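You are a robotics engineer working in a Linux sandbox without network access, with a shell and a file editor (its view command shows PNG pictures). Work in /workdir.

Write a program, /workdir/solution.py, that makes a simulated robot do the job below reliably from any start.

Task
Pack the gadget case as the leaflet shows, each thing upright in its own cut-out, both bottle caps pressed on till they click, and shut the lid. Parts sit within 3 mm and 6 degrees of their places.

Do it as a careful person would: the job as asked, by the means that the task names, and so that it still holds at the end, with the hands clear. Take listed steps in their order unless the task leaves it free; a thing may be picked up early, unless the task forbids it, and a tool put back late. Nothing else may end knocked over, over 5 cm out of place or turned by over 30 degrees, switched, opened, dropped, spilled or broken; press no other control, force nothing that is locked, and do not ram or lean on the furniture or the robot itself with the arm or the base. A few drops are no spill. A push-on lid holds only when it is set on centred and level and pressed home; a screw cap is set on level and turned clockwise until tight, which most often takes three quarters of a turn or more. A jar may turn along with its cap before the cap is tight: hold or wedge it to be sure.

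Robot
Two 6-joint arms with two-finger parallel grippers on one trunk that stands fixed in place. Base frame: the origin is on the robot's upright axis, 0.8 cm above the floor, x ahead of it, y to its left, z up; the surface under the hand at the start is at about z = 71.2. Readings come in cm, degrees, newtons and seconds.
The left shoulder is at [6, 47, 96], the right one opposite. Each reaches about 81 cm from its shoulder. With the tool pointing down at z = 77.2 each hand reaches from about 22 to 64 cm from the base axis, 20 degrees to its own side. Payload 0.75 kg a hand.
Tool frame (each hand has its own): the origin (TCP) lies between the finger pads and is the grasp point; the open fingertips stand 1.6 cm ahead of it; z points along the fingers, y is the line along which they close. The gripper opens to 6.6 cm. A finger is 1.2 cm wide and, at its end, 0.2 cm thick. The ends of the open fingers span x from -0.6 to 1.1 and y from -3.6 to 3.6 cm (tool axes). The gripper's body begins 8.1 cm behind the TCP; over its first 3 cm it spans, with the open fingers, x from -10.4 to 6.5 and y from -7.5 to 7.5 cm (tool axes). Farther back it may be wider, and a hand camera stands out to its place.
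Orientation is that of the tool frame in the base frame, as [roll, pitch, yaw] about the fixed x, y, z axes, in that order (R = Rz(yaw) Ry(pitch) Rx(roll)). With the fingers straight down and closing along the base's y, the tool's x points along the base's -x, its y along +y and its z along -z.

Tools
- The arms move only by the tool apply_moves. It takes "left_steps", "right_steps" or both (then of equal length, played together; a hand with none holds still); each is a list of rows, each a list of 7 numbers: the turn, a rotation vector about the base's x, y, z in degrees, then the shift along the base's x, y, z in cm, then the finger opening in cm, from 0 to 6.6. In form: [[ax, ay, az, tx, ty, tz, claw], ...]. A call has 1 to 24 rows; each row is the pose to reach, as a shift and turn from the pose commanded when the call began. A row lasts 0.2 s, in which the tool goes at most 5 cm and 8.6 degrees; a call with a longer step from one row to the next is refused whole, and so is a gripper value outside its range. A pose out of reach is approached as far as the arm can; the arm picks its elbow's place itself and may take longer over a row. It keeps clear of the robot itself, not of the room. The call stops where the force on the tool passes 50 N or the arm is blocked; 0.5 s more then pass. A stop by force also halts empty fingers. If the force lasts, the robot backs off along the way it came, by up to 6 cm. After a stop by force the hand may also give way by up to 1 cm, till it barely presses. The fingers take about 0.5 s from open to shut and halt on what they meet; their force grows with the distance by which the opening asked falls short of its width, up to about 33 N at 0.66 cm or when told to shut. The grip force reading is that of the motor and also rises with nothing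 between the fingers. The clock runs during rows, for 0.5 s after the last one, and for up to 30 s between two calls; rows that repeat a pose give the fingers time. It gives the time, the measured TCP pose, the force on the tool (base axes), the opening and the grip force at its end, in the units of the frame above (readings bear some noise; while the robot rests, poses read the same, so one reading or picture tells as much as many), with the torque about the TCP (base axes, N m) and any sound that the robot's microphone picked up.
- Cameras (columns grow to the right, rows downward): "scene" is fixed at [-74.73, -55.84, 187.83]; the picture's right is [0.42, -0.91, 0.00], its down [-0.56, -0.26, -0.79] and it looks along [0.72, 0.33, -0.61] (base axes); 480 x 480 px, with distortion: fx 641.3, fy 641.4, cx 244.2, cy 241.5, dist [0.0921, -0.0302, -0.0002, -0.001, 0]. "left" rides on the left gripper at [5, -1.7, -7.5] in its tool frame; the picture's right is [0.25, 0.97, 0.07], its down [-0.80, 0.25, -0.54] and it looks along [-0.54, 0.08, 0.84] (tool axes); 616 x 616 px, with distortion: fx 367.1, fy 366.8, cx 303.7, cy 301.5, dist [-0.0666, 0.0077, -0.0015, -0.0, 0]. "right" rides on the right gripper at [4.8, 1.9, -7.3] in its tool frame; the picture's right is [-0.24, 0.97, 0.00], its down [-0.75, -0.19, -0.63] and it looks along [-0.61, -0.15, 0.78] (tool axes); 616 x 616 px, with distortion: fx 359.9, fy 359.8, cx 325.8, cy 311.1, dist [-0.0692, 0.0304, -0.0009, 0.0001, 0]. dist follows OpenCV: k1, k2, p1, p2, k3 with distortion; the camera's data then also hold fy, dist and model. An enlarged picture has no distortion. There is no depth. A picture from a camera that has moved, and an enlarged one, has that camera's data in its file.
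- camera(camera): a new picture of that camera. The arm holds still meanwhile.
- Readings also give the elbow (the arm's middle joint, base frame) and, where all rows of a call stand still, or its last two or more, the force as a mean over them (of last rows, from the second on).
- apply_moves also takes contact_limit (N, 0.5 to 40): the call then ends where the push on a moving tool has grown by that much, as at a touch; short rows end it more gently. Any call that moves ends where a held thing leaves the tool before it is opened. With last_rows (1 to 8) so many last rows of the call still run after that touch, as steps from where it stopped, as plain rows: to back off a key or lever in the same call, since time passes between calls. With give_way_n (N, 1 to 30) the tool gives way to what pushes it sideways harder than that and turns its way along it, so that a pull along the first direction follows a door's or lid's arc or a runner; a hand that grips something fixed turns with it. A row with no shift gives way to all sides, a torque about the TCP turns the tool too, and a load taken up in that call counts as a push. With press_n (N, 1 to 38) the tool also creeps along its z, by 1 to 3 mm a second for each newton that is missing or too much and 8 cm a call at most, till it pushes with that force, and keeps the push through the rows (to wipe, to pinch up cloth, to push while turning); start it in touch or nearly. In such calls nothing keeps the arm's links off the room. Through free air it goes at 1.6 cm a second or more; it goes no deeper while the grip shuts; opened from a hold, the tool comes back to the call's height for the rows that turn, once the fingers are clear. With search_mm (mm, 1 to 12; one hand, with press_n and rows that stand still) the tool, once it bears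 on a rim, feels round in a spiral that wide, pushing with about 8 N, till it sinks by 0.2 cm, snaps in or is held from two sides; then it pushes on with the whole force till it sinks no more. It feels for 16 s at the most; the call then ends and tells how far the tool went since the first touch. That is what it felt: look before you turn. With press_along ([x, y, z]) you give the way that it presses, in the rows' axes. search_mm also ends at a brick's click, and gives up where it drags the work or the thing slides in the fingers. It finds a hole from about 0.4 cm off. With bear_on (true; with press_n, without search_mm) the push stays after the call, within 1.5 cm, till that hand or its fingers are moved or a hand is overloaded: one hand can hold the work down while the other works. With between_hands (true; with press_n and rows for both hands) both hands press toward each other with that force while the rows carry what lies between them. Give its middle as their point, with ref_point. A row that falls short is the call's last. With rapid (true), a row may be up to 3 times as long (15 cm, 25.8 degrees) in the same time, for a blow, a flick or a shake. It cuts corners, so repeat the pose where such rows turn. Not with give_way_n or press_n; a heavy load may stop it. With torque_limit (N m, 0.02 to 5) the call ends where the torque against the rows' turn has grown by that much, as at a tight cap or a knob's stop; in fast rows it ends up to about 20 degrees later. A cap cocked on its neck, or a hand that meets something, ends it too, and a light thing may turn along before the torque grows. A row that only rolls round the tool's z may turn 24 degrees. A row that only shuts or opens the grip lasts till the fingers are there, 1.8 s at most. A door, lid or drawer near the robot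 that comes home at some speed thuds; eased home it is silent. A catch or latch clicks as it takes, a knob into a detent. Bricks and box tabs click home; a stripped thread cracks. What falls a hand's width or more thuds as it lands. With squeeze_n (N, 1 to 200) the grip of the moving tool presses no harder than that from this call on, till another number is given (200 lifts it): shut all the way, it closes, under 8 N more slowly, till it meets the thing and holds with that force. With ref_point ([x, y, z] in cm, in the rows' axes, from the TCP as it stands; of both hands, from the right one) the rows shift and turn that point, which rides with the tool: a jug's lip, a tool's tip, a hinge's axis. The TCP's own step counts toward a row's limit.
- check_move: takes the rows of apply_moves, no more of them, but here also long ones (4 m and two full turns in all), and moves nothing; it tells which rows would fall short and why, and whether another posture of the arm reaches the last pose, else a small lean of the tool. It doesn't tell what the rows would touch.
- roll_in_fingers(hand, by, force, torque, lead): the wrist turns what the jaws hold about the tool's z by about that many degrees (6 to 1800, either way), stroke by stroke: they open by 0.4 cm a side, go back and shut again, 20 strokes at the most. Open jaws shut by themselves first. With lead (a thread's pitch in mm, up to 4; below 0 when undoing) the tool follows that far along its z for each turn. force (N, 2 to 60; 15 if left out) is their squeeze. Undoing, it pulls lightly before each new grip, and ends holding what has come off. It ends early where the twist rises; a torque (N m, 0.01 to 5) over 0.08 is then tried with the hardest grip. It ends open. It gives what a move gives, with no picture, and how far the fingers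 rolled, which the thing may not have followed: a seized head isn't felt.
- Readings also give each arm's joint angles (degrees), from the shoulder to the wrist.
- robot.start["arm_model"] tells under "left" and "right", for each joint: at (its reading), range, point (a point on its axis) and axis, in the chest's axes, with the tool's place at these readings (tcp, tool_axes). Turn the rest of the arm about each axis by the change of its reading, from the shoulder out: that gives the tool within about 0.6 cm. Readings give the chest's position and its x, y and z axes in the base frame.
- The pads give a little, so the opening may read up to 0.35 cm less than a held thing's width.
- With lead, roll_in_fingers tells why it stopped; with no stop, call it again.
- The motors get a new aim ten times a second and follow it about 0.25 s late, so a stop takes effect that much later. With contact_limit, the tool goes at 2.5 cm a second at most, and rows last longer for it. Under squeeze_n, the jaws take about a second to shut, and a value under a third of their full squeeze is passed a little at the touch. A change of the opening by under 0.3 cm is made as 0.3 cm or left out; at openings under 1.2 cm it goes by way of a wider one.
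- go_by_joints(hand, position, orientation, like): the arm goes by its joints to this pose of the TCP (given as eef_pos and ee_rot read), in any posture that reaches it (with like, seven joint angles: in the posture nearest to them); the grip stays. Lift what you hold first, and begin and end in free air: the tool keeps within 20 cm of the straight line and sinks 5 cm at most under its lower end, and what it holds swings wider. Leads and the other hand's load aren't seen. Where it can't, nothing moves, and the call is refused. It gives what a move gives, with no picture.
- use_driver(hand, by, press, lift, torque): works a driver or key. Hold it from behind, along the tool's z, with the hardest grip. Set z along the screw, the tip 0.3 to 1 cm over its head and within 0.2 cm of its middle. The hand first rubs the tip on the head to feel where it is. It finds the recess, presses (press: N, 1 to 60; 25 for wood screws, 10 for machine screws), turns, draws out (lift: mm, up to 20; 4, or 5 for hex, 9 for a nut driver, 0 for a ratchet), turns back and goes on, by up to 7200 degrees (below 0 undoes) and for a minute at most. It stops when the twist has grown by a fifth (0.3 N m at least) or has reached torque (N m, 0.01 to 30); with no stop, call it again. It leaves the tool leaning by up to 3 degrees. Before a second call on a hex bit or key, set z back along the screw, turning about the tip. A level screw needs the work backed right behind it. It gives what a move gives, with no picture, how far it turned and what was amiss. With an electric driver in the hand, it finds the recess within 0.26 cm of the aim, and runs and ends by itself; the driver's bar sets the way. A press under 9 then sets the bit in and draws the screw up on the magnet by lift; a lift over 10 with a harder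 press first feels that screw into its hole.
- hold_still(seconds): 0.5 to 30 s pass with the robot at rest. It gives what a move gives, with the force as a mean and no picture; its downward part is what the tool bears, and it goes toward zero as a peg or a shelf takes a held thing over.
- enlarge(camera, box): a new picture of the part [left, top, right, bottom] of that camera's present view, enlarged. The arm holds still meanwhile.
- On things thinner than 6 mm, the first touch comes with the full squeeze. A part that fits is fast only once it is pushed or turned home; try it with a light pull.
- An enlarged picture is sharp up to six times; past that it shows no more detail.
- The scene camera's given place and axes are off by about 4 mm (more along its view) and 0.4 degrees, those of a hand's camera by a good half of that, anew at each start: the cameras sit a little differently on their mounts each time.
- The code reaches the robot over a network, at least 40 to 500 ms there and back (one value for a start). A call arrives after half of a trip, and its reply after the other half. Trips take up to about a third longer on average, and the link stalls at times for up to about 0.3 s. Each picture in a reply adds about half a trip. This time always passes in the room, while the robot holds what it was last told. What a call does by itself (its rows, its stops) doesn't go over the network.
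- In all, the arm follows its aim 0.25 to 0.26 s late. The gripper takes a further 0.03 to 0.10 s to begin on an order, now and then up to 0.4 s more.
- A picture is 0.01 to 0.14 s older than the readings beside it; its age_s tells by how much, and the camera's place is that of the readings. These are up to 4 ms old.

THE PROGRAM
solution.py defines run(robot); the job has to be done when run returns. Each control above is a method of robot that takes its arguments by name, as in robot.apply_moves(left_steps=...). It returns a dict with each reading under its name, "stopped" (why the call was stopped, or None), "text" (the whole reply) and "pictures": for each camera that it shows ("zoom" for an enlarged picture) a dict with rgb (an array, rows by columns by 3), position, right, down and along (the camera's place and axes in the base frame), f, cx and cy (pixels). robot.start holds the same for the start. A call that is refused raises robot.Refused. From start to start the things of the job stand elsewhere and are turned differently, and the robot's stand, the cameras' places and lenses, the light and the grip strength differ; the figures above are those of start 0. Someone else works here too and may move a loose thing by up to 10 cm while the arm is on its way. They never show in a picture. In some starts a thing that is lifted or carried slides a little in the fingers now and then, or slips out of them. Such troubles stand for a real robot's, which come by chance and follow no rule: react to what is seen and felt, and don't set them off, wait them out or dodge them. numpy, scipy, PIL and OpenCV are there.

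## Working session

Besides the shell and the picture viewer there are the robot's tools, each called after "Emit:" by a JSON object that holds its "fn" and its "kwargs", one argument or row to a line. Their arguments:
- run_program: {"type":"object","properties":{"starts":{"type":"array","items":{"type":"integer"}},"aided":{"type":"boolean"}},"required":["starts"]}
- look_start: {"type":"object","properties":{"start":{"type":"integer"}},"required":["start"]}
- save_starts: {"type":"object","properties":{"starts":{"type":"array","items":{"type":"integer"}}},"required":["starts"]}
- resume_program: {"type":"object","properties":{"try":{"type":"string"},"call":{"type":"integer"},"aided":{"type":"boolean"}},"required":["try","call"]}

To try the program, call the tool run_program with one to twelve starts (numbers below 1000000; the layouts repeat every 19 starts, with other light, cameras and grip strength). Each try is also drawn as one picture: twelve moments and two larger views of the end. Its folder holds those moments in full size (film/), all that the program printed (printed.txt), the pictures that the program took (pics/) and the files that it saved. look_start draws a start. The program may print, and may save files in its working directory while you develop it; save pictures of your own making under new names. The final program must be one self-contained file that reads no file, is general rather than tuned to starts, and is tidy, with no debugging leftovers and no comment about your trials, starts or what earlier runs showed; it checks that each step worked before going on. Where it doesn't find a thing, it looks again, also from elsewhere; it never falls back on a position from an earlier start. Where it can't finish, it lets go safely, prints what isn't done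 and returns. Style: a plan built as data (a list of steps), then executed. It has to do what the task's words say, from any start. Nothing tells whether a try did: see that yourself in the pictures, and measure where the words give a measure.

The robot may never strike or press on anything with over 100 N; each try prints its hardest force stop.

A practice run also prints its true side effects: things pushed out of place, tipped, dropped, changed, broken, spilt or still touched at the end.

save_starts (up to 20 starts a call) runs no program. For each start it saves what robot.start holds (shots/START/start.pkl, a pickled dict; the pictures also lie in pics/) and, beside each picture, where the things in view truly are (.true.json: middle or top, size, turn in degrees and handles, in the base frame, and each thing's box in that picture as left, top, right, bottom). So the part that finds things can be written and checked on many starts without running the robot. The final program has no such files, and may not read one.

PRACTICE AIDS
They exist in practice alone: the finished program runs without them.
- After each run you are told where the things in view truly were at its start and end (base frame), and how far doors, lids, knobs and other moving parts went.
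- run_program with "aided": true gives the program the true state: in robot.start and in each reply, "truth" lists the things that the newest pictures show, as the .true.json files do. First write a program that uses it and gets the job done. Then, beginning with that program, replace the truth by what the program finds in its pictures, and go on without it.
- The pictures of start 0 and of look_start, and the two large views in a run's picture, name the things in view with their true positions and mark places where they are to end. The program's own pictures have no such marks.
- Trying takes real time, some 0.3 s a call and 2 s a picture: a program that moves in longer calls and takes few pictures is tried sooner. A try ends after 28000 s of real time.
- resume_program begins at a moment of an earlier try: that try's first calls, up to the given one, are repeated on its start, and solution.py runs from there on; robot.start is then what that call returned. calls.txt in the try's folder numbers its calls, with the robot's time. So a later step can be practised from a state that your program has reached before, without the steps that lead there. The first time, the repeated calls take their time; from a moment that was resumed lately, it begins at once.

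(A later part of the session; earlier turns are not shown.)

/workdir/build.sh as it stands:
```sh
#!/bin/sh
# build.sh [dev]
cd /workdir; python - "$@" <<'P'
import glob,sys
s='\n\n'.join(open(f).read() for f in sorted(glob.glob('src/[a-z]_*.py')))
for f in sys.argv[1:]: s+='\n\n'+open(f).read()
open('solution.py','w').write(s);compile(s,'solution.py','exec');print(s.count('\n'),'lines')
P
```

```bash
cd /workdir && cat src/f_scene.py
```

```text
# ---------------------------------------------------------------- knowing where things are

SURE = 0.42
WILDEST = 3.


def likelier(close, wide):
    """The fit that kept close to what was expected, unless the free one is clearly better."""
    return wide if wide.match > close.match + 0.02 + 0.5 / (wide.seen + 1) else close


class Scene:
    """What is known of the things on the bed, and the looking that keeps it true."""

    def __init__(self, robot):
        self.arms = [Arm(robot, "left"), Arm(robot, "right")]
        self.arms[1].partner, self.arms[0].partner = self.arms
        self.calibration = Calibration(self.arms)
        self.things = make_things()
        self.case, self.lid = make_case(self.things), Lid()
        self.insert = self.things["insert"] = make_insert(self.things)
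        self.insert.belongs(self.case, (-4.2, 0, 3.72), 1.3)
        self.things["gold cap"].belongs(self.things["cologne"], (0, 0, 5.28), 1.22)
        self.things["blue cap"].belongs(self.things["mist bottle"], (0, 0, 4.97), 1.23)
        self.case_anchor = None
        self.trays = []
        # Whim grows with each trouble: it gives other ways a turn, and eases the demands.
        self.random, self.whim = np.random.default_rng(0), 0.

    @property
    def bed(self):
        return self.calibration.bed

    def bodies(self, *left_out):
        return [body for body in (self.case, self.lid, *self.things.values())
                if body.local is not None and body not in left_out]

    def loose(self, *left_out):
        return [thing for thing in self.bodies(self.case, self.lid, *left_out) if not thing.is_packed]

    def is_in_case(self, thing):
        return (abs((inv(self.case.pose) @ thing.pose)[:2, 3]) < self.case.size[:2] / 2 + 1).all()

    def obstacles(self, height, *left_out):
        """The bodies over a floor that lies so high over the bed."""
        return Obstacles(self.bodies(*left_out) + self.trays, self.bed + height)

    def home(self, arm):
        return arm.angles(pose(26, 42 * arm.side, 104) @ FINGERS_DOWN)

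    def rise(self, arm):
        """Lifts a hand straight up till it is over the tops of the things."""
        way = self.bed + TALLEST + ROOM - arm.lowest(arm.pose)
        if way > 1.1:
            arm.glide(raised(arm.pose, way))

    def travel(self, arm, goal, claw):
        """Takes an arm to these readings and this opening, the other one out of its way."""
        other = arm.partner
        if abs(other.q - self.home(other)).max() > 5 and abs(goal - self.home(arm)).max() > 5:
            self.travel(other, self.home(other), other.claw)
        self.rise(arm)
        arm.claw = claw
        for q in route(arm, goal, self.obstacles(TALLEST, arm.load), arm.bulk()):
            arm.swing(q)

    def view_from(self, arm, target, turn=0., slope=20., distance=30., flipped=False):
        """A view of the target from as near the wanted side as the arm can get.

        The sight is turned from the arm's own direction and slopes away from straight down."""
        reach = (target - arm.shoulder[:3, 3])[:2]
        yaw = math.degrees(math.atan2(reach[1], reach[0])) + turn * arm.side
        sight = arm.mount[:3, :3] @ (0, -0.29, 0.957)
        hand = FINGERS_DOWN @ pose(yaw=180 * flipped, pitch=math.degrees(math.asin(-sight[0])))
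        obstacles, balls = self.obstacles(TALLEST + 1), arm.balls(WIDE_OPEN) + (0, 0, 0, 1.5)
        changes = product(range(-60, 61, 15), range(-20, 41, 5), range(-8, 13, 4))
        for more_yaw, more_slope, farther in sorted(changes, key=lambda c: norm(np.divide(c, (15, 5, 3)))):
            tool = (pose(*target, yaw + more_yaw, -slope - more_slope) @ hand
                    @ pose(*-arm.mount[:3, 3] - (distance + farther) * sight))
            q = arm.solve(tool)
            if leeway(q) > 3 and tool[0, 3] > 20 and obstacles.clearance(arm.true_frames(q), balls) > 1:
                self.travel(arm, q, WIDE_OPEN)
                return arm.look()
        raise Trouble(f"the {arm.name} arm finds nowhere to look from")

    def views_of(self, target, distance):
        """Views from three sides, never quite the same ones."""
        arm = self.arms[int(target[1] < 0)]
        sides = self.random.normal(((60, 28), (0, 12), (-55, 25)), (8, 2))
        return (self.view_from(arm, target, turn, slope, distance) for turn, slope in sides)

    def measure_mount(self, arm):
        """Finds where the camera sits on the hand from the fingertips before a light ground."""
        found = []
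        for stray in range(1, 13):
            x, y = self.random.normal((39, 24), min(stray, 5))
            arm.open(3 + stray % 2)
            self.travel(arm, arm.angles(pose(x, y * arm.side, 102, pitch=12) @ FINGERS_DOWN), arm.claw)
            view = arm.look()
            view.camera, view.open[4:-4, 4:-4] = arm.mount, 1
            fit = view.fit(Fingers(arm.opening), np.eye(4), spread(np.eye(4), 0.3, 0.03, arm.mount))
            if fit.match > 0.8 - 0.02 * stray:
                if any(norm((fit.pose - other)[:3, 3]) < 0.1 for other in found):
                    arm.mount = inv(fit.pose) @ arm.mount
                    arm.open(WIDE_OPEN)
                    return
                found.append(fit.pose)
        raise Trouble(f"the {arm.name} camera does not show its fingers")

    def note_case(self, view, fit):
        """Takes in a sighting of the case, and brings the view in line with what was learnt."""
        self.case_anchor = self.case_anchor or self.calibration.new_anchor(fit.pose)
        self.calibration.add(view, self.case, fit, self.case_anchor)
        for _ in range(3):
            self.calibration.improve()
        self.case.put(self.calibration.anchored(self.case_anchor))
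        view.camera = view.arm.camera(view.q)

    def search_case(self, view, centre, reach, doubt):
        turns = [pose(z=z, yaw=yaw) for yaw in range(-60, 61, 5) for z in (-doubt, 0, doubt)]
        fits = [view.fit(self.case, guess, spread(guess, 0.5 * doubt + 0.3, (doubt, doubt, 3)), self.bodies(self.case))
                for guess in sweep([view], self.case, turns, centre, reach, 0.8, 4)]
        return max((fit for fit in fits if fit.match > 0.5 and fit.seen > 40),
                   key=lambda fit: fit.match, default=None)

    def lid_angle(self, views, angles):
        frames = [self.lid.opened(self.case.pose, angle) for angle in angles]
        for view in views:
            view.camera = view.arm.camera(view.q)
        score = [sum(view.scores(frame, self.lid.edges(frame, view.eye), frame[None], 0.3)[0]
                     for view in views) for frame in frames]
        self.lid.turn_to(self.case, angles[np.argmax(score)])

    def calibrate(self, arm):
        """Shows the case to the arm's camera from several sides."""
        self.measure_mount(arm)
        views = []
        for turn, slope, distance, flipped in ((35, 28, 42, False), (50, 35, 24, False),
                                               (0, 30, 26, False), (-30, 25, 28, False),
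                                               (45, 12, 28, True), (40, 45, 38, False)):
            known = self.case.local is not None
            centre = self.case.pose[:3, 3] if known else np.array([46, 0, self.bed])
            view = self.view_from(arm, centre - (2, 0, 0), turn, slope, distance if known else 44, flipped)
            fit = None
            if known:
                doubt = 1 if views else 3
                fit = view.fit(self.case, self.case.pose,
                               spread(self.case.pose, 0.3 * doubt, doubt, arm.true_frames(arm.q)[5]))
            if not (fit and fit.match > 0.5):
                fit = self.search_case(view, centre, 20, 2.5)
                self.case_anchor = None if fit else self.case_anchor
            if fit:
                self.note_case(view, fit)
                views.append(view)
                self.lid_angle(views, np.arange(85, 135.))
        if len(views) < 4:
            raise Trouble(f"the {arm.name} camera does not find the case")

    def near(self, frame, body):
        """The bodies that may hide one at this place."""
        return [other for other in self.bodies(body)
                if norm((other.pose - frame)[:2, 3]) < 6 + 0.6 * (body.size.max() + other.size.max())]

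    def note_thing(self, thing, frame, fits, parent=None):
        """Takes in sightings of a thing, and turns it the way round that its mark has shown."""
        if thing.mark:
            for view, fit in fits:
                thing.votes += np.array([view.vote(thing, way) for way in thing.ways_round(fit.pose)])
            ways = thing.ways_round(frame)
            thing.choice = np.argmax(thing.votes + 0.1 * ways[:, 2, 2] + 0.02 * np.eye(len(ways))[thing.choice])
            frame = ways[thing.choice]
        thing.put(frame, parent)
        if not thing.is_held:
            thing.note_seat()

    def has_room(self, thing, frame):
        """Whether a thing that stands on a tray there is clear of the other bodies."""
        return all((abs(moved(inv(other.pose), frame[:3, 3]))[:2] > other.size[:2] / 2).any()
                   for other in self.bodies(self.lid, thing))

    def is_taken(self, thing, frame):
        """Whether the middle of a thing at this pose would lie inside another loose one."""
        middle = moved(thing.sized(frame), thing.size * (0, 0, 0.5))
        return any((moved(inv(other.sized(other.pose)), middle) @ FACETS < other.solids[0].support - 0.1).all()
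                   for other in self.loose(thing))

    def merit(self, thing, fits):
        """How well outline, hue and mark suit the thing in some views."""
        match = sum(fit.seen * fit.match * min(1, 0.6 + view.hue_share(thing, fit.pose)) for view, fit in fits)
        marks = [1]
        if thing.mark and not (thing.mark.z or thing.is_round or thing.has_fallen):
            marks = [view.legible(thing, way) for view, fit in fits for way in thing.ways_round(fit.pose)]
        return (match / (sum(fit.seen for _, fit in fits) + 0.3 * thing.size.sum())
                - max(0, 0.2 - np.nan_to_num(marks).max()))

    def candidates(self, thing, views, centre, reach):
        """Places round the centre where the views agree that the thing stands: (merit, thing, fits)."""
        step = 360 if thing.is_round else 90 / math.ceil(thing.size[0] / 2 + 4)
        turns = [pose(yaw=yaw) for yaw in np.arange(0, 360 if thing is self.insert else 180, step)]
        grid, found = (0.6 if thing is self.insert else 0.35), []
        for view in views:
            for guess in sweep([view], thing, turns, centre, reach, grid, 3):
                if not self.has_room(thing, guess) or any(
                        merit > 0.6 and norm((fits[0][1].pose - guess)[:3, 3]) < 1 for merit, _, fits in found):
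                    continue
                first = view.fit(thing, guess, spread(guess, (grid, grid, 0.05), (0.3, 0.3, 5)))
                if first.match < 0.42:
                    continue
                doubt, others = spread(first.pose, (0.15, 0.15, 0.05), (0.3, 0.3, 1)), self.near(guess, thing)
                fits = [(other, other.fit(thing, first.pose, doubt, others)) for other in views]
                fits = sorted((f for f in fits if f[1].seen), key=lambda f: f[1].match * f[1].seen)
                if fits:
                    found.append((self.merit(thing, fits), thing, fits))
        return found

    def adopt(self, candidates):
        """Notes where the missing things stand, the clearest first."""
        for merit, thing, fits in sorted(candidates, key=lambda entry: -entry[0]):
            if merit > 0.45 and thing.local is None and self.has_room(thing, fits[-1][1].pose):
                thing.votes, thing.choice = 0, 0
                self.note_thing(thing, fits[-1][1].pose, fits)

    def settle(self, thing, views, guess, shift, turn, rigour=0.):
        """Merit, pose and fits of a thing that lies within so many cm and degrees of the guess.

        Rigour is the weight against it of a mark that ought to show there but does not."""
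        doubt = spread(guess, shift, turn, pose(*moved(guess, thing.size * (0, 0, 0.5))))
        frame, fits = locate(views, thing, guess, doubt, self.near(guess, thing))
        mark = np.mean([view.vote(thing, fit.pose) for view, fit in fits])
        sunk = self.bed - 0.15 - moved(thing.sized(frame), thing.points)[:, 2].min()
        return self.merit(thing, fits) + mark * (0.7 if mark > 0 else rigour) - 0.2 * max(0, sunk), frame, fits

    def examine(self, thing, ease=0.):
        """Finds from three sides, enlarged, just how a thing lies; forgets its place if it is not there."""
        case, views = self.case if self.is_in_case(thing) else None, []
        for view in self.views_of(thing.middle, 20 + thing.size.max() / 2):
            if case and (fit := self.sight(case, view, case.pose, 0.2, 0.5)).match > SURE:
                view.camera = case.pose @ inv(fit.pose) @ view.camera
            views.append(view.arm.zoom(view, thing.at(thing.points)))
        ways = [self.settle(thing, views, way, 0.35, 5, 2) for way in thing.ways_round(thing.pose)]
        thing.votes += 2 * np.array([merit for merit, _, _ in ways])
        thing.choice = np.argmax(thing.votes + [0.06 * frame[2, 2] for _, frame, _ in ways])
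        merit, frame, fits = ways[thing.choice]
        thing.put(None)
        if merit > 0.57 - ease / 2 and not self.is_taken(thing, frame):
            self.note_thing(thing, frame, fits, case)

    def find_fallen(self, thing, views, centre, least_merit, ease):
        """Notes where a thing lies that may have come to rest on anything or in a gap, any way up."""
        grid, step, steepest = (0.8, 9, 30) if thing is self.insert else (0.45, 18, 90 * len(thing.solids))
        turns, relief = [], Relief(self, thing, self.random.uniform(0, min(1.2, 20 * ease)))
        for pitch in range(0, steepest + 1, step):
            spins = 1 if thing.is_round or not pitch % 180 else 2 + 2 * round(4 * math.sin(math.radians(pitch)))
            turns += [pose(yaw=yaw, pitch=pitch) @ pose(yaw=spin * 360 / min(2, len(thing.alike)) / spins)
                      for spin in range(spins) for yaw in range(0, 360, step)]
        seats = [other.seat.pose for body in self.bodies() for other in body.contents
                 if not other.is_packed and (other.size >= thing.size)[:2].all()]
        found = [self.settle(thing, views, guess, 0.2, 3) for guess in seats]
        found += [self.settle(thing, views, guess, grid, step / 2)
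                  for guess in sweep(views, thing, turns, centre, 20, grid, 6, relief)]
        for merit, frame, _ in sorted(found, key=lambda entry: -entry[0])[:2]:
            if merit > least_merit - ease / 2 and thing.local is None:
                thing.votes, thing.choice = 0, 0
                thing.put(frame)
                self.examine(thing, ease)

    def survey(self):
        """Calibrates the arms, then finds the things on the trays either side of the case."""
        sides = []
        for arm in self.arms:
            self.calibrate(arm)
            centre = moved(self.case.pose, np.array([-2, 31. * arm.side, Tray.FLOOR]))
            sides.append(([self.view_from(arm, centre, turn, slope, 37)
                           for turn, slope in ((65, 28), (0, 12), (-65, 25))], centre))
        for view in sides[0][0]:
            view.camera = view.arm.camera(view.q)
        for group in ([self.insert], self.things.values()):
            self.adopt([found for thing in group if thing.local is None for views, centre in sides
                        for found in self.candidates(thing, views, np.r_[centre[:2], self.bed + Tray.FLOOR], 24)])
        self.trays = [self.find_tray(views, centre) for views, centre in sides]

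    def find_tray(self, views, centre):
        """The tray round the things near the centre: the four lines that lie best on edges."""
        feet = np.vstack([centre] + [thing.at(thing.points) for thing in self.loose()
                                     if norm(thing.middle - centre) < 30])
        middle = pose(*(feet.min(0) + feet.max(0))[:2] / 2, self.bed + 0.7, heading(self.case.pose))
        line = Edges(np.outer(np.arange(-20, 21), (0, 0.5, 0)), np.array([0, 1, 0]), np.zeros(41), np.ones(41))
        for view in views:
            view.cover(self.case.sized(self.case.pose), [self.case.hull], 5)

        def side(yaw):
            frame = middle @ pose(yaw=yaw)
            ways = max(9, moved(inv(frame), feet)[:, 0].max()) + np.arange(0.4, 9, 0.15)
            poses = np.array([frame @ pose(way) for way in ways])
            score = sum(view.scores(poses[10], line, poses, 0.25) for view in views) - 0.05 * ways
            return score.max(), ways[score.argmax()]

        yaw = max(range(-35, 36), key=lambda yaw: sum(side(yaw + turn)[0] for turn in range(0, 360, 90)))
        back, left, front, right = (side(yaw + turn)[1] for turn in range(0, 360, 90))
        return Tray(middle @ pose(yaw=yaw) @ pose((back - front) / 2, (left - right) / 2, -0.7),
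                    back + front, left + right, views[0].arm.side)

    def sight(self, body, view, guess, shift, turn):
        """The fit of a body that is likely at the guess, else within so many cm and degrees of it."""
        return likelier(*(view.fit(body, guess, view.sway(guess) + share ** 2 * spread(guess, shift, turn),
                                   self.near(guess, body)) for share in (0.15, 1)))

    def check_case(self, view):
        """Brings the case's place up to date, from more views if this one does not show it there."""
        guess, is_open = pose(*self.case.pose[:2, 3], self.bed, heading(self.case.pose)), self.lid.angle > 85
        body = self.case if is_open else Shell(self.case, self.lid, self.lid.angle)
        fit = self.sight(body, view, guess, (0.4, 0.4, 0.1), (0, 0, 1.5))
        if fit.match > SURE - 0.2 * min(self.whim, 0.75) or fit.seen < 7:
            self.case.put(fit.pose if fit.seen > 10 else self.case.pose)
            return
        (self.find_case if is_open else self.check_lid)(view.arm.partner if view.arm.load else view.arm)
        raise Trouble("the case had to be found again")

    def find_case(self, arm):
        """Looks at the whole of the open case, which may have been moved."""
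        centre = np.r_[self.case.pose[:2, 3], self.bed]
        for turn, slope in ((35, 25), (0, 20), (70, 30)):
            fit = self.search_case(self.view_from(arm, centre + (0, 0, 3), turn, slope, 38), centre, 14, 0.3)
            if fit:
                self.case.put(fit.pose)
                return
        self.check_lid(arm)

    def check_lid(self, arm):
        """Finds the case's place and the lid's angle from their outline, seen from two sides."""
        centre = np.r_[self.case.pose[:2, 3], self.bed]
        views = [self.view_from(arm, centre + (0, 0, 8), turn, slope, 40)
                 for turn, slope in self.random.normal(((40, 25), (-20, 35)), (5, 2))]
        turns = [pose(yaw=heading(self.case.pose) + yaw) for yaw in range(-35, 36, 5)]

        def tried(angle, guess):
            doubt = spread(guess, (0.7, 0.7, 0.03), (0.05, 0.05, 3))
            frame, fits = locate(views, Shell(self.case, self.lid, angle), guess, doubt, ())
            match = sum(fit.match * fit.seen for _, fit in fits) / (20 + sum(fit.seen for _, fit in fits))
            if angle < 62:
                match -= np.mean([view.patchiness(self.lid, self.lid.opened(frame, angle)) for view in views])
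            return match, angle, frame

        found = [tried(angle, guess) for angle in range(0, 121, 7)
                 for guess in sweep(views, Shell(self.case, self.lid, angle), turns, centre, 12, 0.8, 1)]
        _, angle, frame = max(found, key=lambda entry: entry[0], default=(0, 0, self.case.pose))
        match, angle, frame = max((tried(near, frame) for near in range(max(0, angle - 5), angle + 6)),
                                  key=lambda entry: entry[0])
        if match < SURE:
            raise Trouble("the case is not to be seen")
        self.case.put(frame)
        self.lid.turn_to(self.case, angle)

    def shows(self, view, thing):
        """Whether the view shows the thing about where it was, or nothing of that place; notes where."""
        tilt = 3 if thing.parent or thing.has_fallen else 0.2
        fit = self.sight(thing, view, thing.pose, (0.5, 0.5, 0.15 + 0.05 * tilt), (tilt, tilt, 4))
        if self.merit(thing, [(view, fit)]) < SURE:
            return fit.seen < 0.7 * thing.size.sum() and fit.match > SURE or fit.seen < 0.3 * thing.size.sum()
        self.note_thing(thing, fit.pose, [(view, fit)], thing.parent)
        return True

    def shows_load(self, view):
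        """Whether the view shows the held thing; notes how it sits in the fingers."""
        arm, thing = view.arm, view.arm.load
        guess, pads = arm.pose @ arm.hold, arm.pose @ pose(*Fingers.PAD)
        close, wide, loose = (view.fit(thing, guess, spread(guess, (slide, 0.08, slide), turns, pads))
                              for slide, turns in ((0.13, (1.5, 2, 2)), (0.5, (1.5, 8, 2)), (0.6, (12, 18, 5))))
        fit = likelier(close, wide)
        fit = loose if loose.match > max(fit.match, SURE + 0.1) + 0.12 else fit
        if fit.match < SURE + 0.1:
            return False
        self.note_thing(thing, fit.pose, [(view, fit)], arm)
        if norm(untwist(inv(arm.hold) @ thing.local) * (1, 1, 1, 3, 3, 3)) > 0.5:
            arm.hold = thing.local
            raise Trouble(f"the {thing.name} has slid in the fingers")
        return True

    def strike_known(self, views):
        """Takes the known bodies' edges out of the views; forgets things that should show but do not."""
        sightings = {body: [(view, self.sight(body, view, body.pose, (0.5, 0.5, 0.15), (1, 1, 3))) for view in views]
                     for body in (self.case, self.lid, *self.loose())}
        for body, fits in sightings.items():
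            if body.seat and sum(fit.seen for _, fit in fits) > 2 * body.size.sum() and self.merit(body, fits) < 0.3:
                body.put(None)
            else:
                for view, fit in fits:
                    view.strike(fit.pose, body.edges(fit.pose, view.eye, self.near(fit.pose, body)))

    def search(self, thing):
        """Looks for a thing, upright or fallen, round where it was last, on the trays and round the case."""
        places = [tray.at(np.array([x, 0, 0])) for tray in self.trays for x in (-7, 7)] + [self.case.middle]
        if thing.last_place is not None:
            last = thing.last_place[:3, 3]
            places = sorted(places + [last], key=lambda place: norm(place - last))
        both_ways = (thing.has_fallen, not thing.has_fallen)
        for ease, has_fallen, place in product(np.linspace(0, 0.25, 6), both_ways, places):
            centre, thing.has_fallen = np.r_[place[:2], self.bed + Tray.FLOOR], has_fallen
            views = list(self.views_of(centre, 32 - 25 * ease))
            with suppress(Trouble):
                self.check_case(views[1])
            if has_fallen:
                self.find_fallen(thing, views, centre, 0.55, ease)
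            self.strike_known(views)
            if not has_fallen:
                self.adopt(self.candidates(thing, views, centre, 16))
                if thing.local is not None and thing.was_dropped:
                    thing.has_fallen, thing.votes, thing.choice = True, 0, 0
                    self.examine(thing, ease)
            elif thing.local is None:
                self.find_fallen(thing, views, centre, 0.45, ease)
            if thing.local is not None:
                return
        self.whim = WILDEST
        raise Trouble(f"the {thing.name} is not to be found")
```

```bash
cd /workdir && cat src/g_plan.py; grep -n -i -E 'open\(|pickle|truth|imwrite|\.save|import ' solution.py; python -m pyflakes solution.py 2>&1 | head; md5sum solution.py
```

```text
# ---------------------------------------------------------------- choosing grasps and stops

# tool: the tool's pose in the thing's frame. play: how much wider than the thing the fingers open.
Grasp = namedtuple("Grasp", "arm tool width play risk", defaults=(1.2, 0.))
RELAY_COST = 3.


def grasps(thing, arm, any_way):
    """Grasps on opposite sides of a thing, from its top or from any way about the line between the pads."""
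    points = thing.handle.points
    low, high = points[:, 2].min(), points[:, 2].max()
    height = 1.05 if thing.seat.holder.colour else max(thing.seat.depth + 0.8, low + 0.85, high - 1.2)
    yaws = (0,) if thing.is_round else (0, 90, 180, 270)
    sides = [(pose(z=height * thing.scale, yaw=yaw), range(-55, 56, 5)) for yaw in yaws]
    if any_way:
        turns = [pose(yaw=yaw) for yaw in yaws] + (FACES[3:5] if len(thing.solids) == 1 else [])
        sides += [(pose(z=(low + high) / 2 * thing.scale) @ turn, range(0, 360, 15)) for turn in turns]
    found = []
    for side, tilts in sides:
        length, width, _ = np.ptp(points @ side[:3, :3], axis=0) * thing.scale
        shifts = (-0.2 * length, 0, 0.2 * length) if length > 5 else (0,)
        found += [Grasp(arm, side @ pose(shift, pitch=180 + tilt) @ pose(*-Fingers.PAD), width)
                  for shift in shifts for tilt in tilts if width < WIDE_OPEN - 0.75]
    return found


def tight_grasps(scene, thing, options, obstacles):
    """Variants of the grasps, askew and with little play, that find room where the thing lies."""
    points, pads, found = thing.handle.points * thing.scale, pose(*Fingers.PAD), []
    across = points.min(0) + points.max(0) - 2 * points
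    points = np.concatenate([points + share * across * axis for axis in np.eye(3) for share in np.arange(0, 0.5, 0.07)])
    options = [option for option in options if (thing.pose @ option.tool)[2, 2] < -0.5]
    for k in scene.random.permutation(20 * len(options))[:1500]:
        arm, tool = options[k % len(options)][:2]
        x, z, roll = scene.random.uniform((-0.5, -0.35, -30), (0.5, 0, 30))
        tool = tool @ pads @ pose(0 if thing.is_round else x, 0, z, roll=roll) @ inv(pads)
        x, y, z = (moved(inv(tool), points) - Fingers.TIP).T
        y, beyond = (y[(z < depth) & (abs(x) < 0.6 + 0.3 * abs(z))] for depth in (0, 0.5))
        grasp = Grasp(arm, tool @ pose(y=(y.min() + y.max()) / 2), round(np.ptp(y), 1), 0.7, abs(roll) / 10)
        tool = thing.pose @ grasp.tool
        q, opening = arm.solve_roughly(tool), grasp.width + grasp.play
        if (leeway(q) > 3 and opening < WIDE_OPEN and np.ptp(beyond) < grasp.width + 0.3
                and obstacles.clearance(arm.true_frames(q), swept(arm.balls(opening), tool)) > least_gap(scene)):
            found.append(grasp)
    return found[:100]


def least_gap(scene):
    return TIGHT - 0.12 * scene.whim


def efforts(thing, options, frames):
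    """The cost of having the thing at each frame, in each of its like turns, with each grasp."""
    turned = frames[:, None] @ np.array([pose(yaw=yaw) for yaw in thing.same])
    floors = (frames[:, 2, :3] @ thing.points.T * thing.scale + frames[:, 2, 3:]).min(1)[:, None]
    costs = np.full(turned.shape[:2] + (len(options),), np.inf)
    for k, (arm, tool, width, _, risk) in enumerate(options):
        tools = turned @ tool
        tilt = np.degrees(np.arccos(np.clip(-tools[..., 2, 2], -1, 1)))
        fine = (tilt < 56) & (tools[..., 2, :] @ (*BRACKET[:3], 1) > floors + BRACKET[3] - 0.2)
        spare = np.minimum(*(leeway(arm.solve_roughly(raised(tools[fine], z))) for z in (0, 9))) - 3
        sight = (tool @ arm.mount)[:3, 3]
        blind = math.exp(-(norm(sight[:2]) / 2.5) ** 2) * (2 if thing.size[2] > 0.7 * thing.size[0] else 0.3)
        awkward = risk + blind + max(0, 2 * (width - 5)) + 0.5 * norm(moved(tool, Fingers.PAD)[:2])
        costs[fine, k] = np.where(spare > 0, (tilt[fine] / 30) ** 2 + np.exp(-abs(spare) / 3) + awkward, np.inf)
    return costs


def relay_stops(scene, thing, faces):
    """Level places that bear the thing on these faces and have room for it: on the trays or the case."""
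    relief, back = Relief(scene, thing), inv(scene.case.sized(scene.case.pose))
    highest = widened(relief.height + relief.gap, 0.6 / relief.CELL)
    bearing = relief.height * relief.is_firm

    def spots(body, spacing, counts, turn):
        frame = back @ body.sized(body.pose)
        points = moved(frame, spacing * np.array(list(product(*(range(-n, n + 1) for n in (*counts, 0))))))
        return [(x, y, heading(frame) + yaw) for x, y, _ in points for yaw in range(0, 360, turn)]

    places = spots(scene.case, 0.6, (16, 22), 15)
    places += [spot for tray in scene.trays for spot in spots(tray, 1.5, (9, 9), 15)]
    np.random.default_rng(0).shuffle(places)
    places = [spot for body in (*scene.case.family()[1:], thing) for spot in spots(body, 0, (0, 0), 45)] + places
    ways, stops = np.exp(1j * np.radians(np.arange(0, 360, 15))), []

    @cache
    def footprint(length, width, radius, yaw):
        outline = moved(pose(yaw=yaw), ring((length, width), radius, 0))[:, :2] * 0.98 / relief.CELL
        area = np.zeros((161, 161), np.uint8)
        for share, value in ((1, 1), (1 - 0.5 / min(length, width), 2)):
            cv2.fillConvexPoly(area, np.int32(share * outline + 80.5), value)
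        rows, columns = np.array(np.nonzero(area)) - 80
        return (rows * len(highest) + columns, area[area > 0] == 2,
                relief.CELL * (np.outer(columns, ways.real) + np.outer(rows, ways.imag)))

    for face in faces:
        low, high = (f(moved(face, thing.points), 0) for f in (np.min, np.max))
        length, width, height = high - low
        rolls = thing.is_round and lean(face) > 45
        margin, found = min(1., 0.28 * min(length, width)), []
        for x, y, yaw in places:
            cells, sole, spans = footprint(length, width, length * (thing.is_round and not rolls), yaw)
            cells = cells + relief.cells(np.array([x, y]))
            rest = highest.take(cells, mode="clip").max()
            if 0.5 < rest < 1.2 or rest > (6 if height < TALLEST else 1):
                continue
            borne = sole & (bearing.take(cells, mode="clip") > rest - 0.05)
            if (borne == sole).all() or not rolls and spans[borne].max(0, initial=0).min() > margin:
                stop = Stop(scene.case, pose(x, y, rest, yaw) @ pose(*-(low + high)[:2] / 2, -low[2]) @ face, 0.)
                found.append(stop if rest > 1 else Stop(None, stop.pose, 0.3))
                if len(found) * len(faces) >= (400 if thing.is_round else 1200):
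                    break
        stops += found
    return stops


def crowding(scene, stop):
    """The cost of leaving a thing at a stop for a while: it has to be on a tray, away from the others."""
    if stop.holder or lean(stop.pose) > 5:
        return np.inf
    return sum(8 * math.exp(-(norm(thing.middle - stop.pose[:3, 3]) / 7) ** 2)
               for thing in scene.loose())


def best_way(scene, thing, aside=False):
    """The cost of the way to the thing's seat, or aside, and its first move: a grasp or, if it is held, a stop.

    The way may pass stops where the thing is taken anew."""
    obstacles = scene.obstacles(Tray.FLOOR, thing)

    @cache
    def hand(arm, opening):
        return arm.balls(min(WIDE_OPEN, opening))

    def check(stop, turn, option):
        arm, tool, width, play, _ = options[option]
        tool = stops[stop].pose @ pose(yaw=thing.same[turn]) @ tool
        balls = swept(hand(arm, width + (0.5 if stop == 1 else play)), tool)
        gap = obstacles.clearance(arm.frames(arm.angles(tool)), balls)
        costs[stop, turn, option] += np.inf if gap < least_gap(scene) else max(0, 10 * (0.5 - gap))
        checked[stop, turn, option], table[stop, option] = True, costs[stop, :, option].min()

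    all_faces = thing.faces if thing.has_fallen and not thing.is_soft else FACES[:1]
    attempts = [([], RELAY_COST + 1), (FACES[:1], 12), (all_faces, 100)]
    for faces, limit in attempts:
        options = [grasp for arm in scene.arms for grasp in grasps(thing, arm, len(faces) > 1)]
        if thing.is_held:
            options.append(Grasp(thing.parent, inv(thing.local), thing.parent.opening))
        elif faces is all_faces and (thing.has_fallen or scene.whim):
            options += tight_grasps(scene, thing, options, obstacles)
        stops = [Stop(None, thing.pose, 0), thing.seat] + (relay_stops(scene, thing, faces) if faces else [])
        finish = np.array([crowding(scene, stop) if aside else 0 if stop is thing.seat else np.inf for stop in stops])
        costs = efforts(thing, options, np.array([stop.pose for stop in stops]))
        costs += scene.whim * scene.random.random(len(options))
        # Held by its tab's thin side, the insert is too short to come to rest on the posts.
        costs[1, :, [thing.is_soft and option.width < 2 for option in options]] = np.inf
        checked = np.zeros(costs.shape, bool)
        if thing.is_held:
            costs[0], costs[0, 0, -1], checked[0] = np.inf, 0, True
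        table = costs.min(1)
        for _ in range(400):
            total, visits = cheapest_chain(table, finish)
            if total > limit:
                break
            visits = [(stop, costs[stop, :, option].argmin(), option) for stop, option in visits]
            if all(checked[visit] for visit in visits):
                stop, turn, option = visits[thing.is_held]
                turn = pose(yaw=thing.same[turn])
                if thing.is_held:
                    return total, stops[stop]._replace(local=stops[stop].local @ turn)
                return total, options[option]._replace(tool=turn @ options[option].tool)
            for stop, turn, option in (visit for visit in visits if not checked[visit]):
                check(stop, turn, option)
                if costs[stop, turn, option] == np.inf:
                    others = np.argwhere(~checked[stop] & np.isfinite(costs[stop]))
                    for other in others[np.argsort(abs(others - (turn, option)).sum(1))[:20 if stop < 2 else 0]]:
                        check(stop, *other)
    return np.inf, None


def cheapest_chain(table, finish):
    """The cost and the visits (stop, grasp) of the best way from stop 0 to one where it may finish."""
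    stops, options = map(np.arange, table.shape)
    total, rounds = finish, []
    for _ in range(4):
        onward = np.r_[np.inf, np.minimum(finish, total + RELAY_COST)[1:]]
        left = (table + onward[:, None]).argmin(0)
        rest = table[left, options] + onward[left]
        taken = (table + rest).argmin(1)
        total = table[stops, taken] + rest[taken]
        rounds.append((taken, left, onward == finish))
    stop, visits = 0, []
    for taken, left, ends in reversed(rounds):
        option = taken[stop]
        visits += [(stop, option), (left[option], option)]
        stop = left[option]
        if ends[stop]:
            break
    return total[0], visits


def best_touch(scene, points):
    """An arm and a turn of its tool, as upright as can be, that take the fingertips to the points."""
    turns = [pose(yaw=yaw, pitch=tilt) @ pose(yaw=spin) @ FINGERS_DOWN
             for yaw, tilt, spin in product(range(0, 360, 20), range(0, 56, 4), range(0, 360, 45))]
    turns = np.array([turn @ pose(*Fingers.HALF_END * np.clip(8 * turn[2, :3], -1, 1) - Fingers.TIP) for turn in turns])
    places = np.array([pose(*point) for point in (*points, points[0] + (0, 0, 4))])
    spare = np.array([leeway(arm.solve_roughly(places @ turns[:, None])).min(1) for arm in scene.arms]) - 3
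    costs = 8 * (1 + turns[:, 2, 2]) + 3 * abs(turns[:, 2, 0]) + np.exp(-spare / 3)
    costs += scene.whim * scene.random.random(costs.shape)
    obstacles = scene.obstacles(Tray.FLOOR)
    for side, k in sorted(np.argwhere(spare > 0), key=lambda index: costs[tuple(index)]):
        arm, tool = scene.arms[side], raised(places[0], 1) @ turns[k]
        if obstacles.clearance(arm.frames(arm.angles(tool)), swept(arm.balls(0), tool)) > 0.4:
            return arm, turns[k]
    raise Trouble("no arm reaches there to press")
7:import math
8:from collections import namedtuple
9:from contextlib import suppress
10:from functools import cache
11:from itertools import product
13:import cv2
14:import numpy as np
15:from numpy.linalg import inv, norm
16:from scipy.spatial.transform import Rotation
1039:    def open(self, opening):
1051:        self.open(self.opening + (2 if thing.is_soft else 0.8))
1389:            arm.open(3 + stray % 2)
1397:                    arm.open(WIDE_OPEN)
1974:            arm.open(opening)
2172:        arm.open(2)
python3.13: No module named pyflakes
4dcf0161361e4abbd4069dcf3a12c687  solution.py
```

```bash
cd /workdir && ./build.sh && md5sum solution.py && cp solution.py tmp/final_036.py
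```

```text
2258 lines
4dcf0161361e4abbd4069dcf3a12c687  solution.py
```

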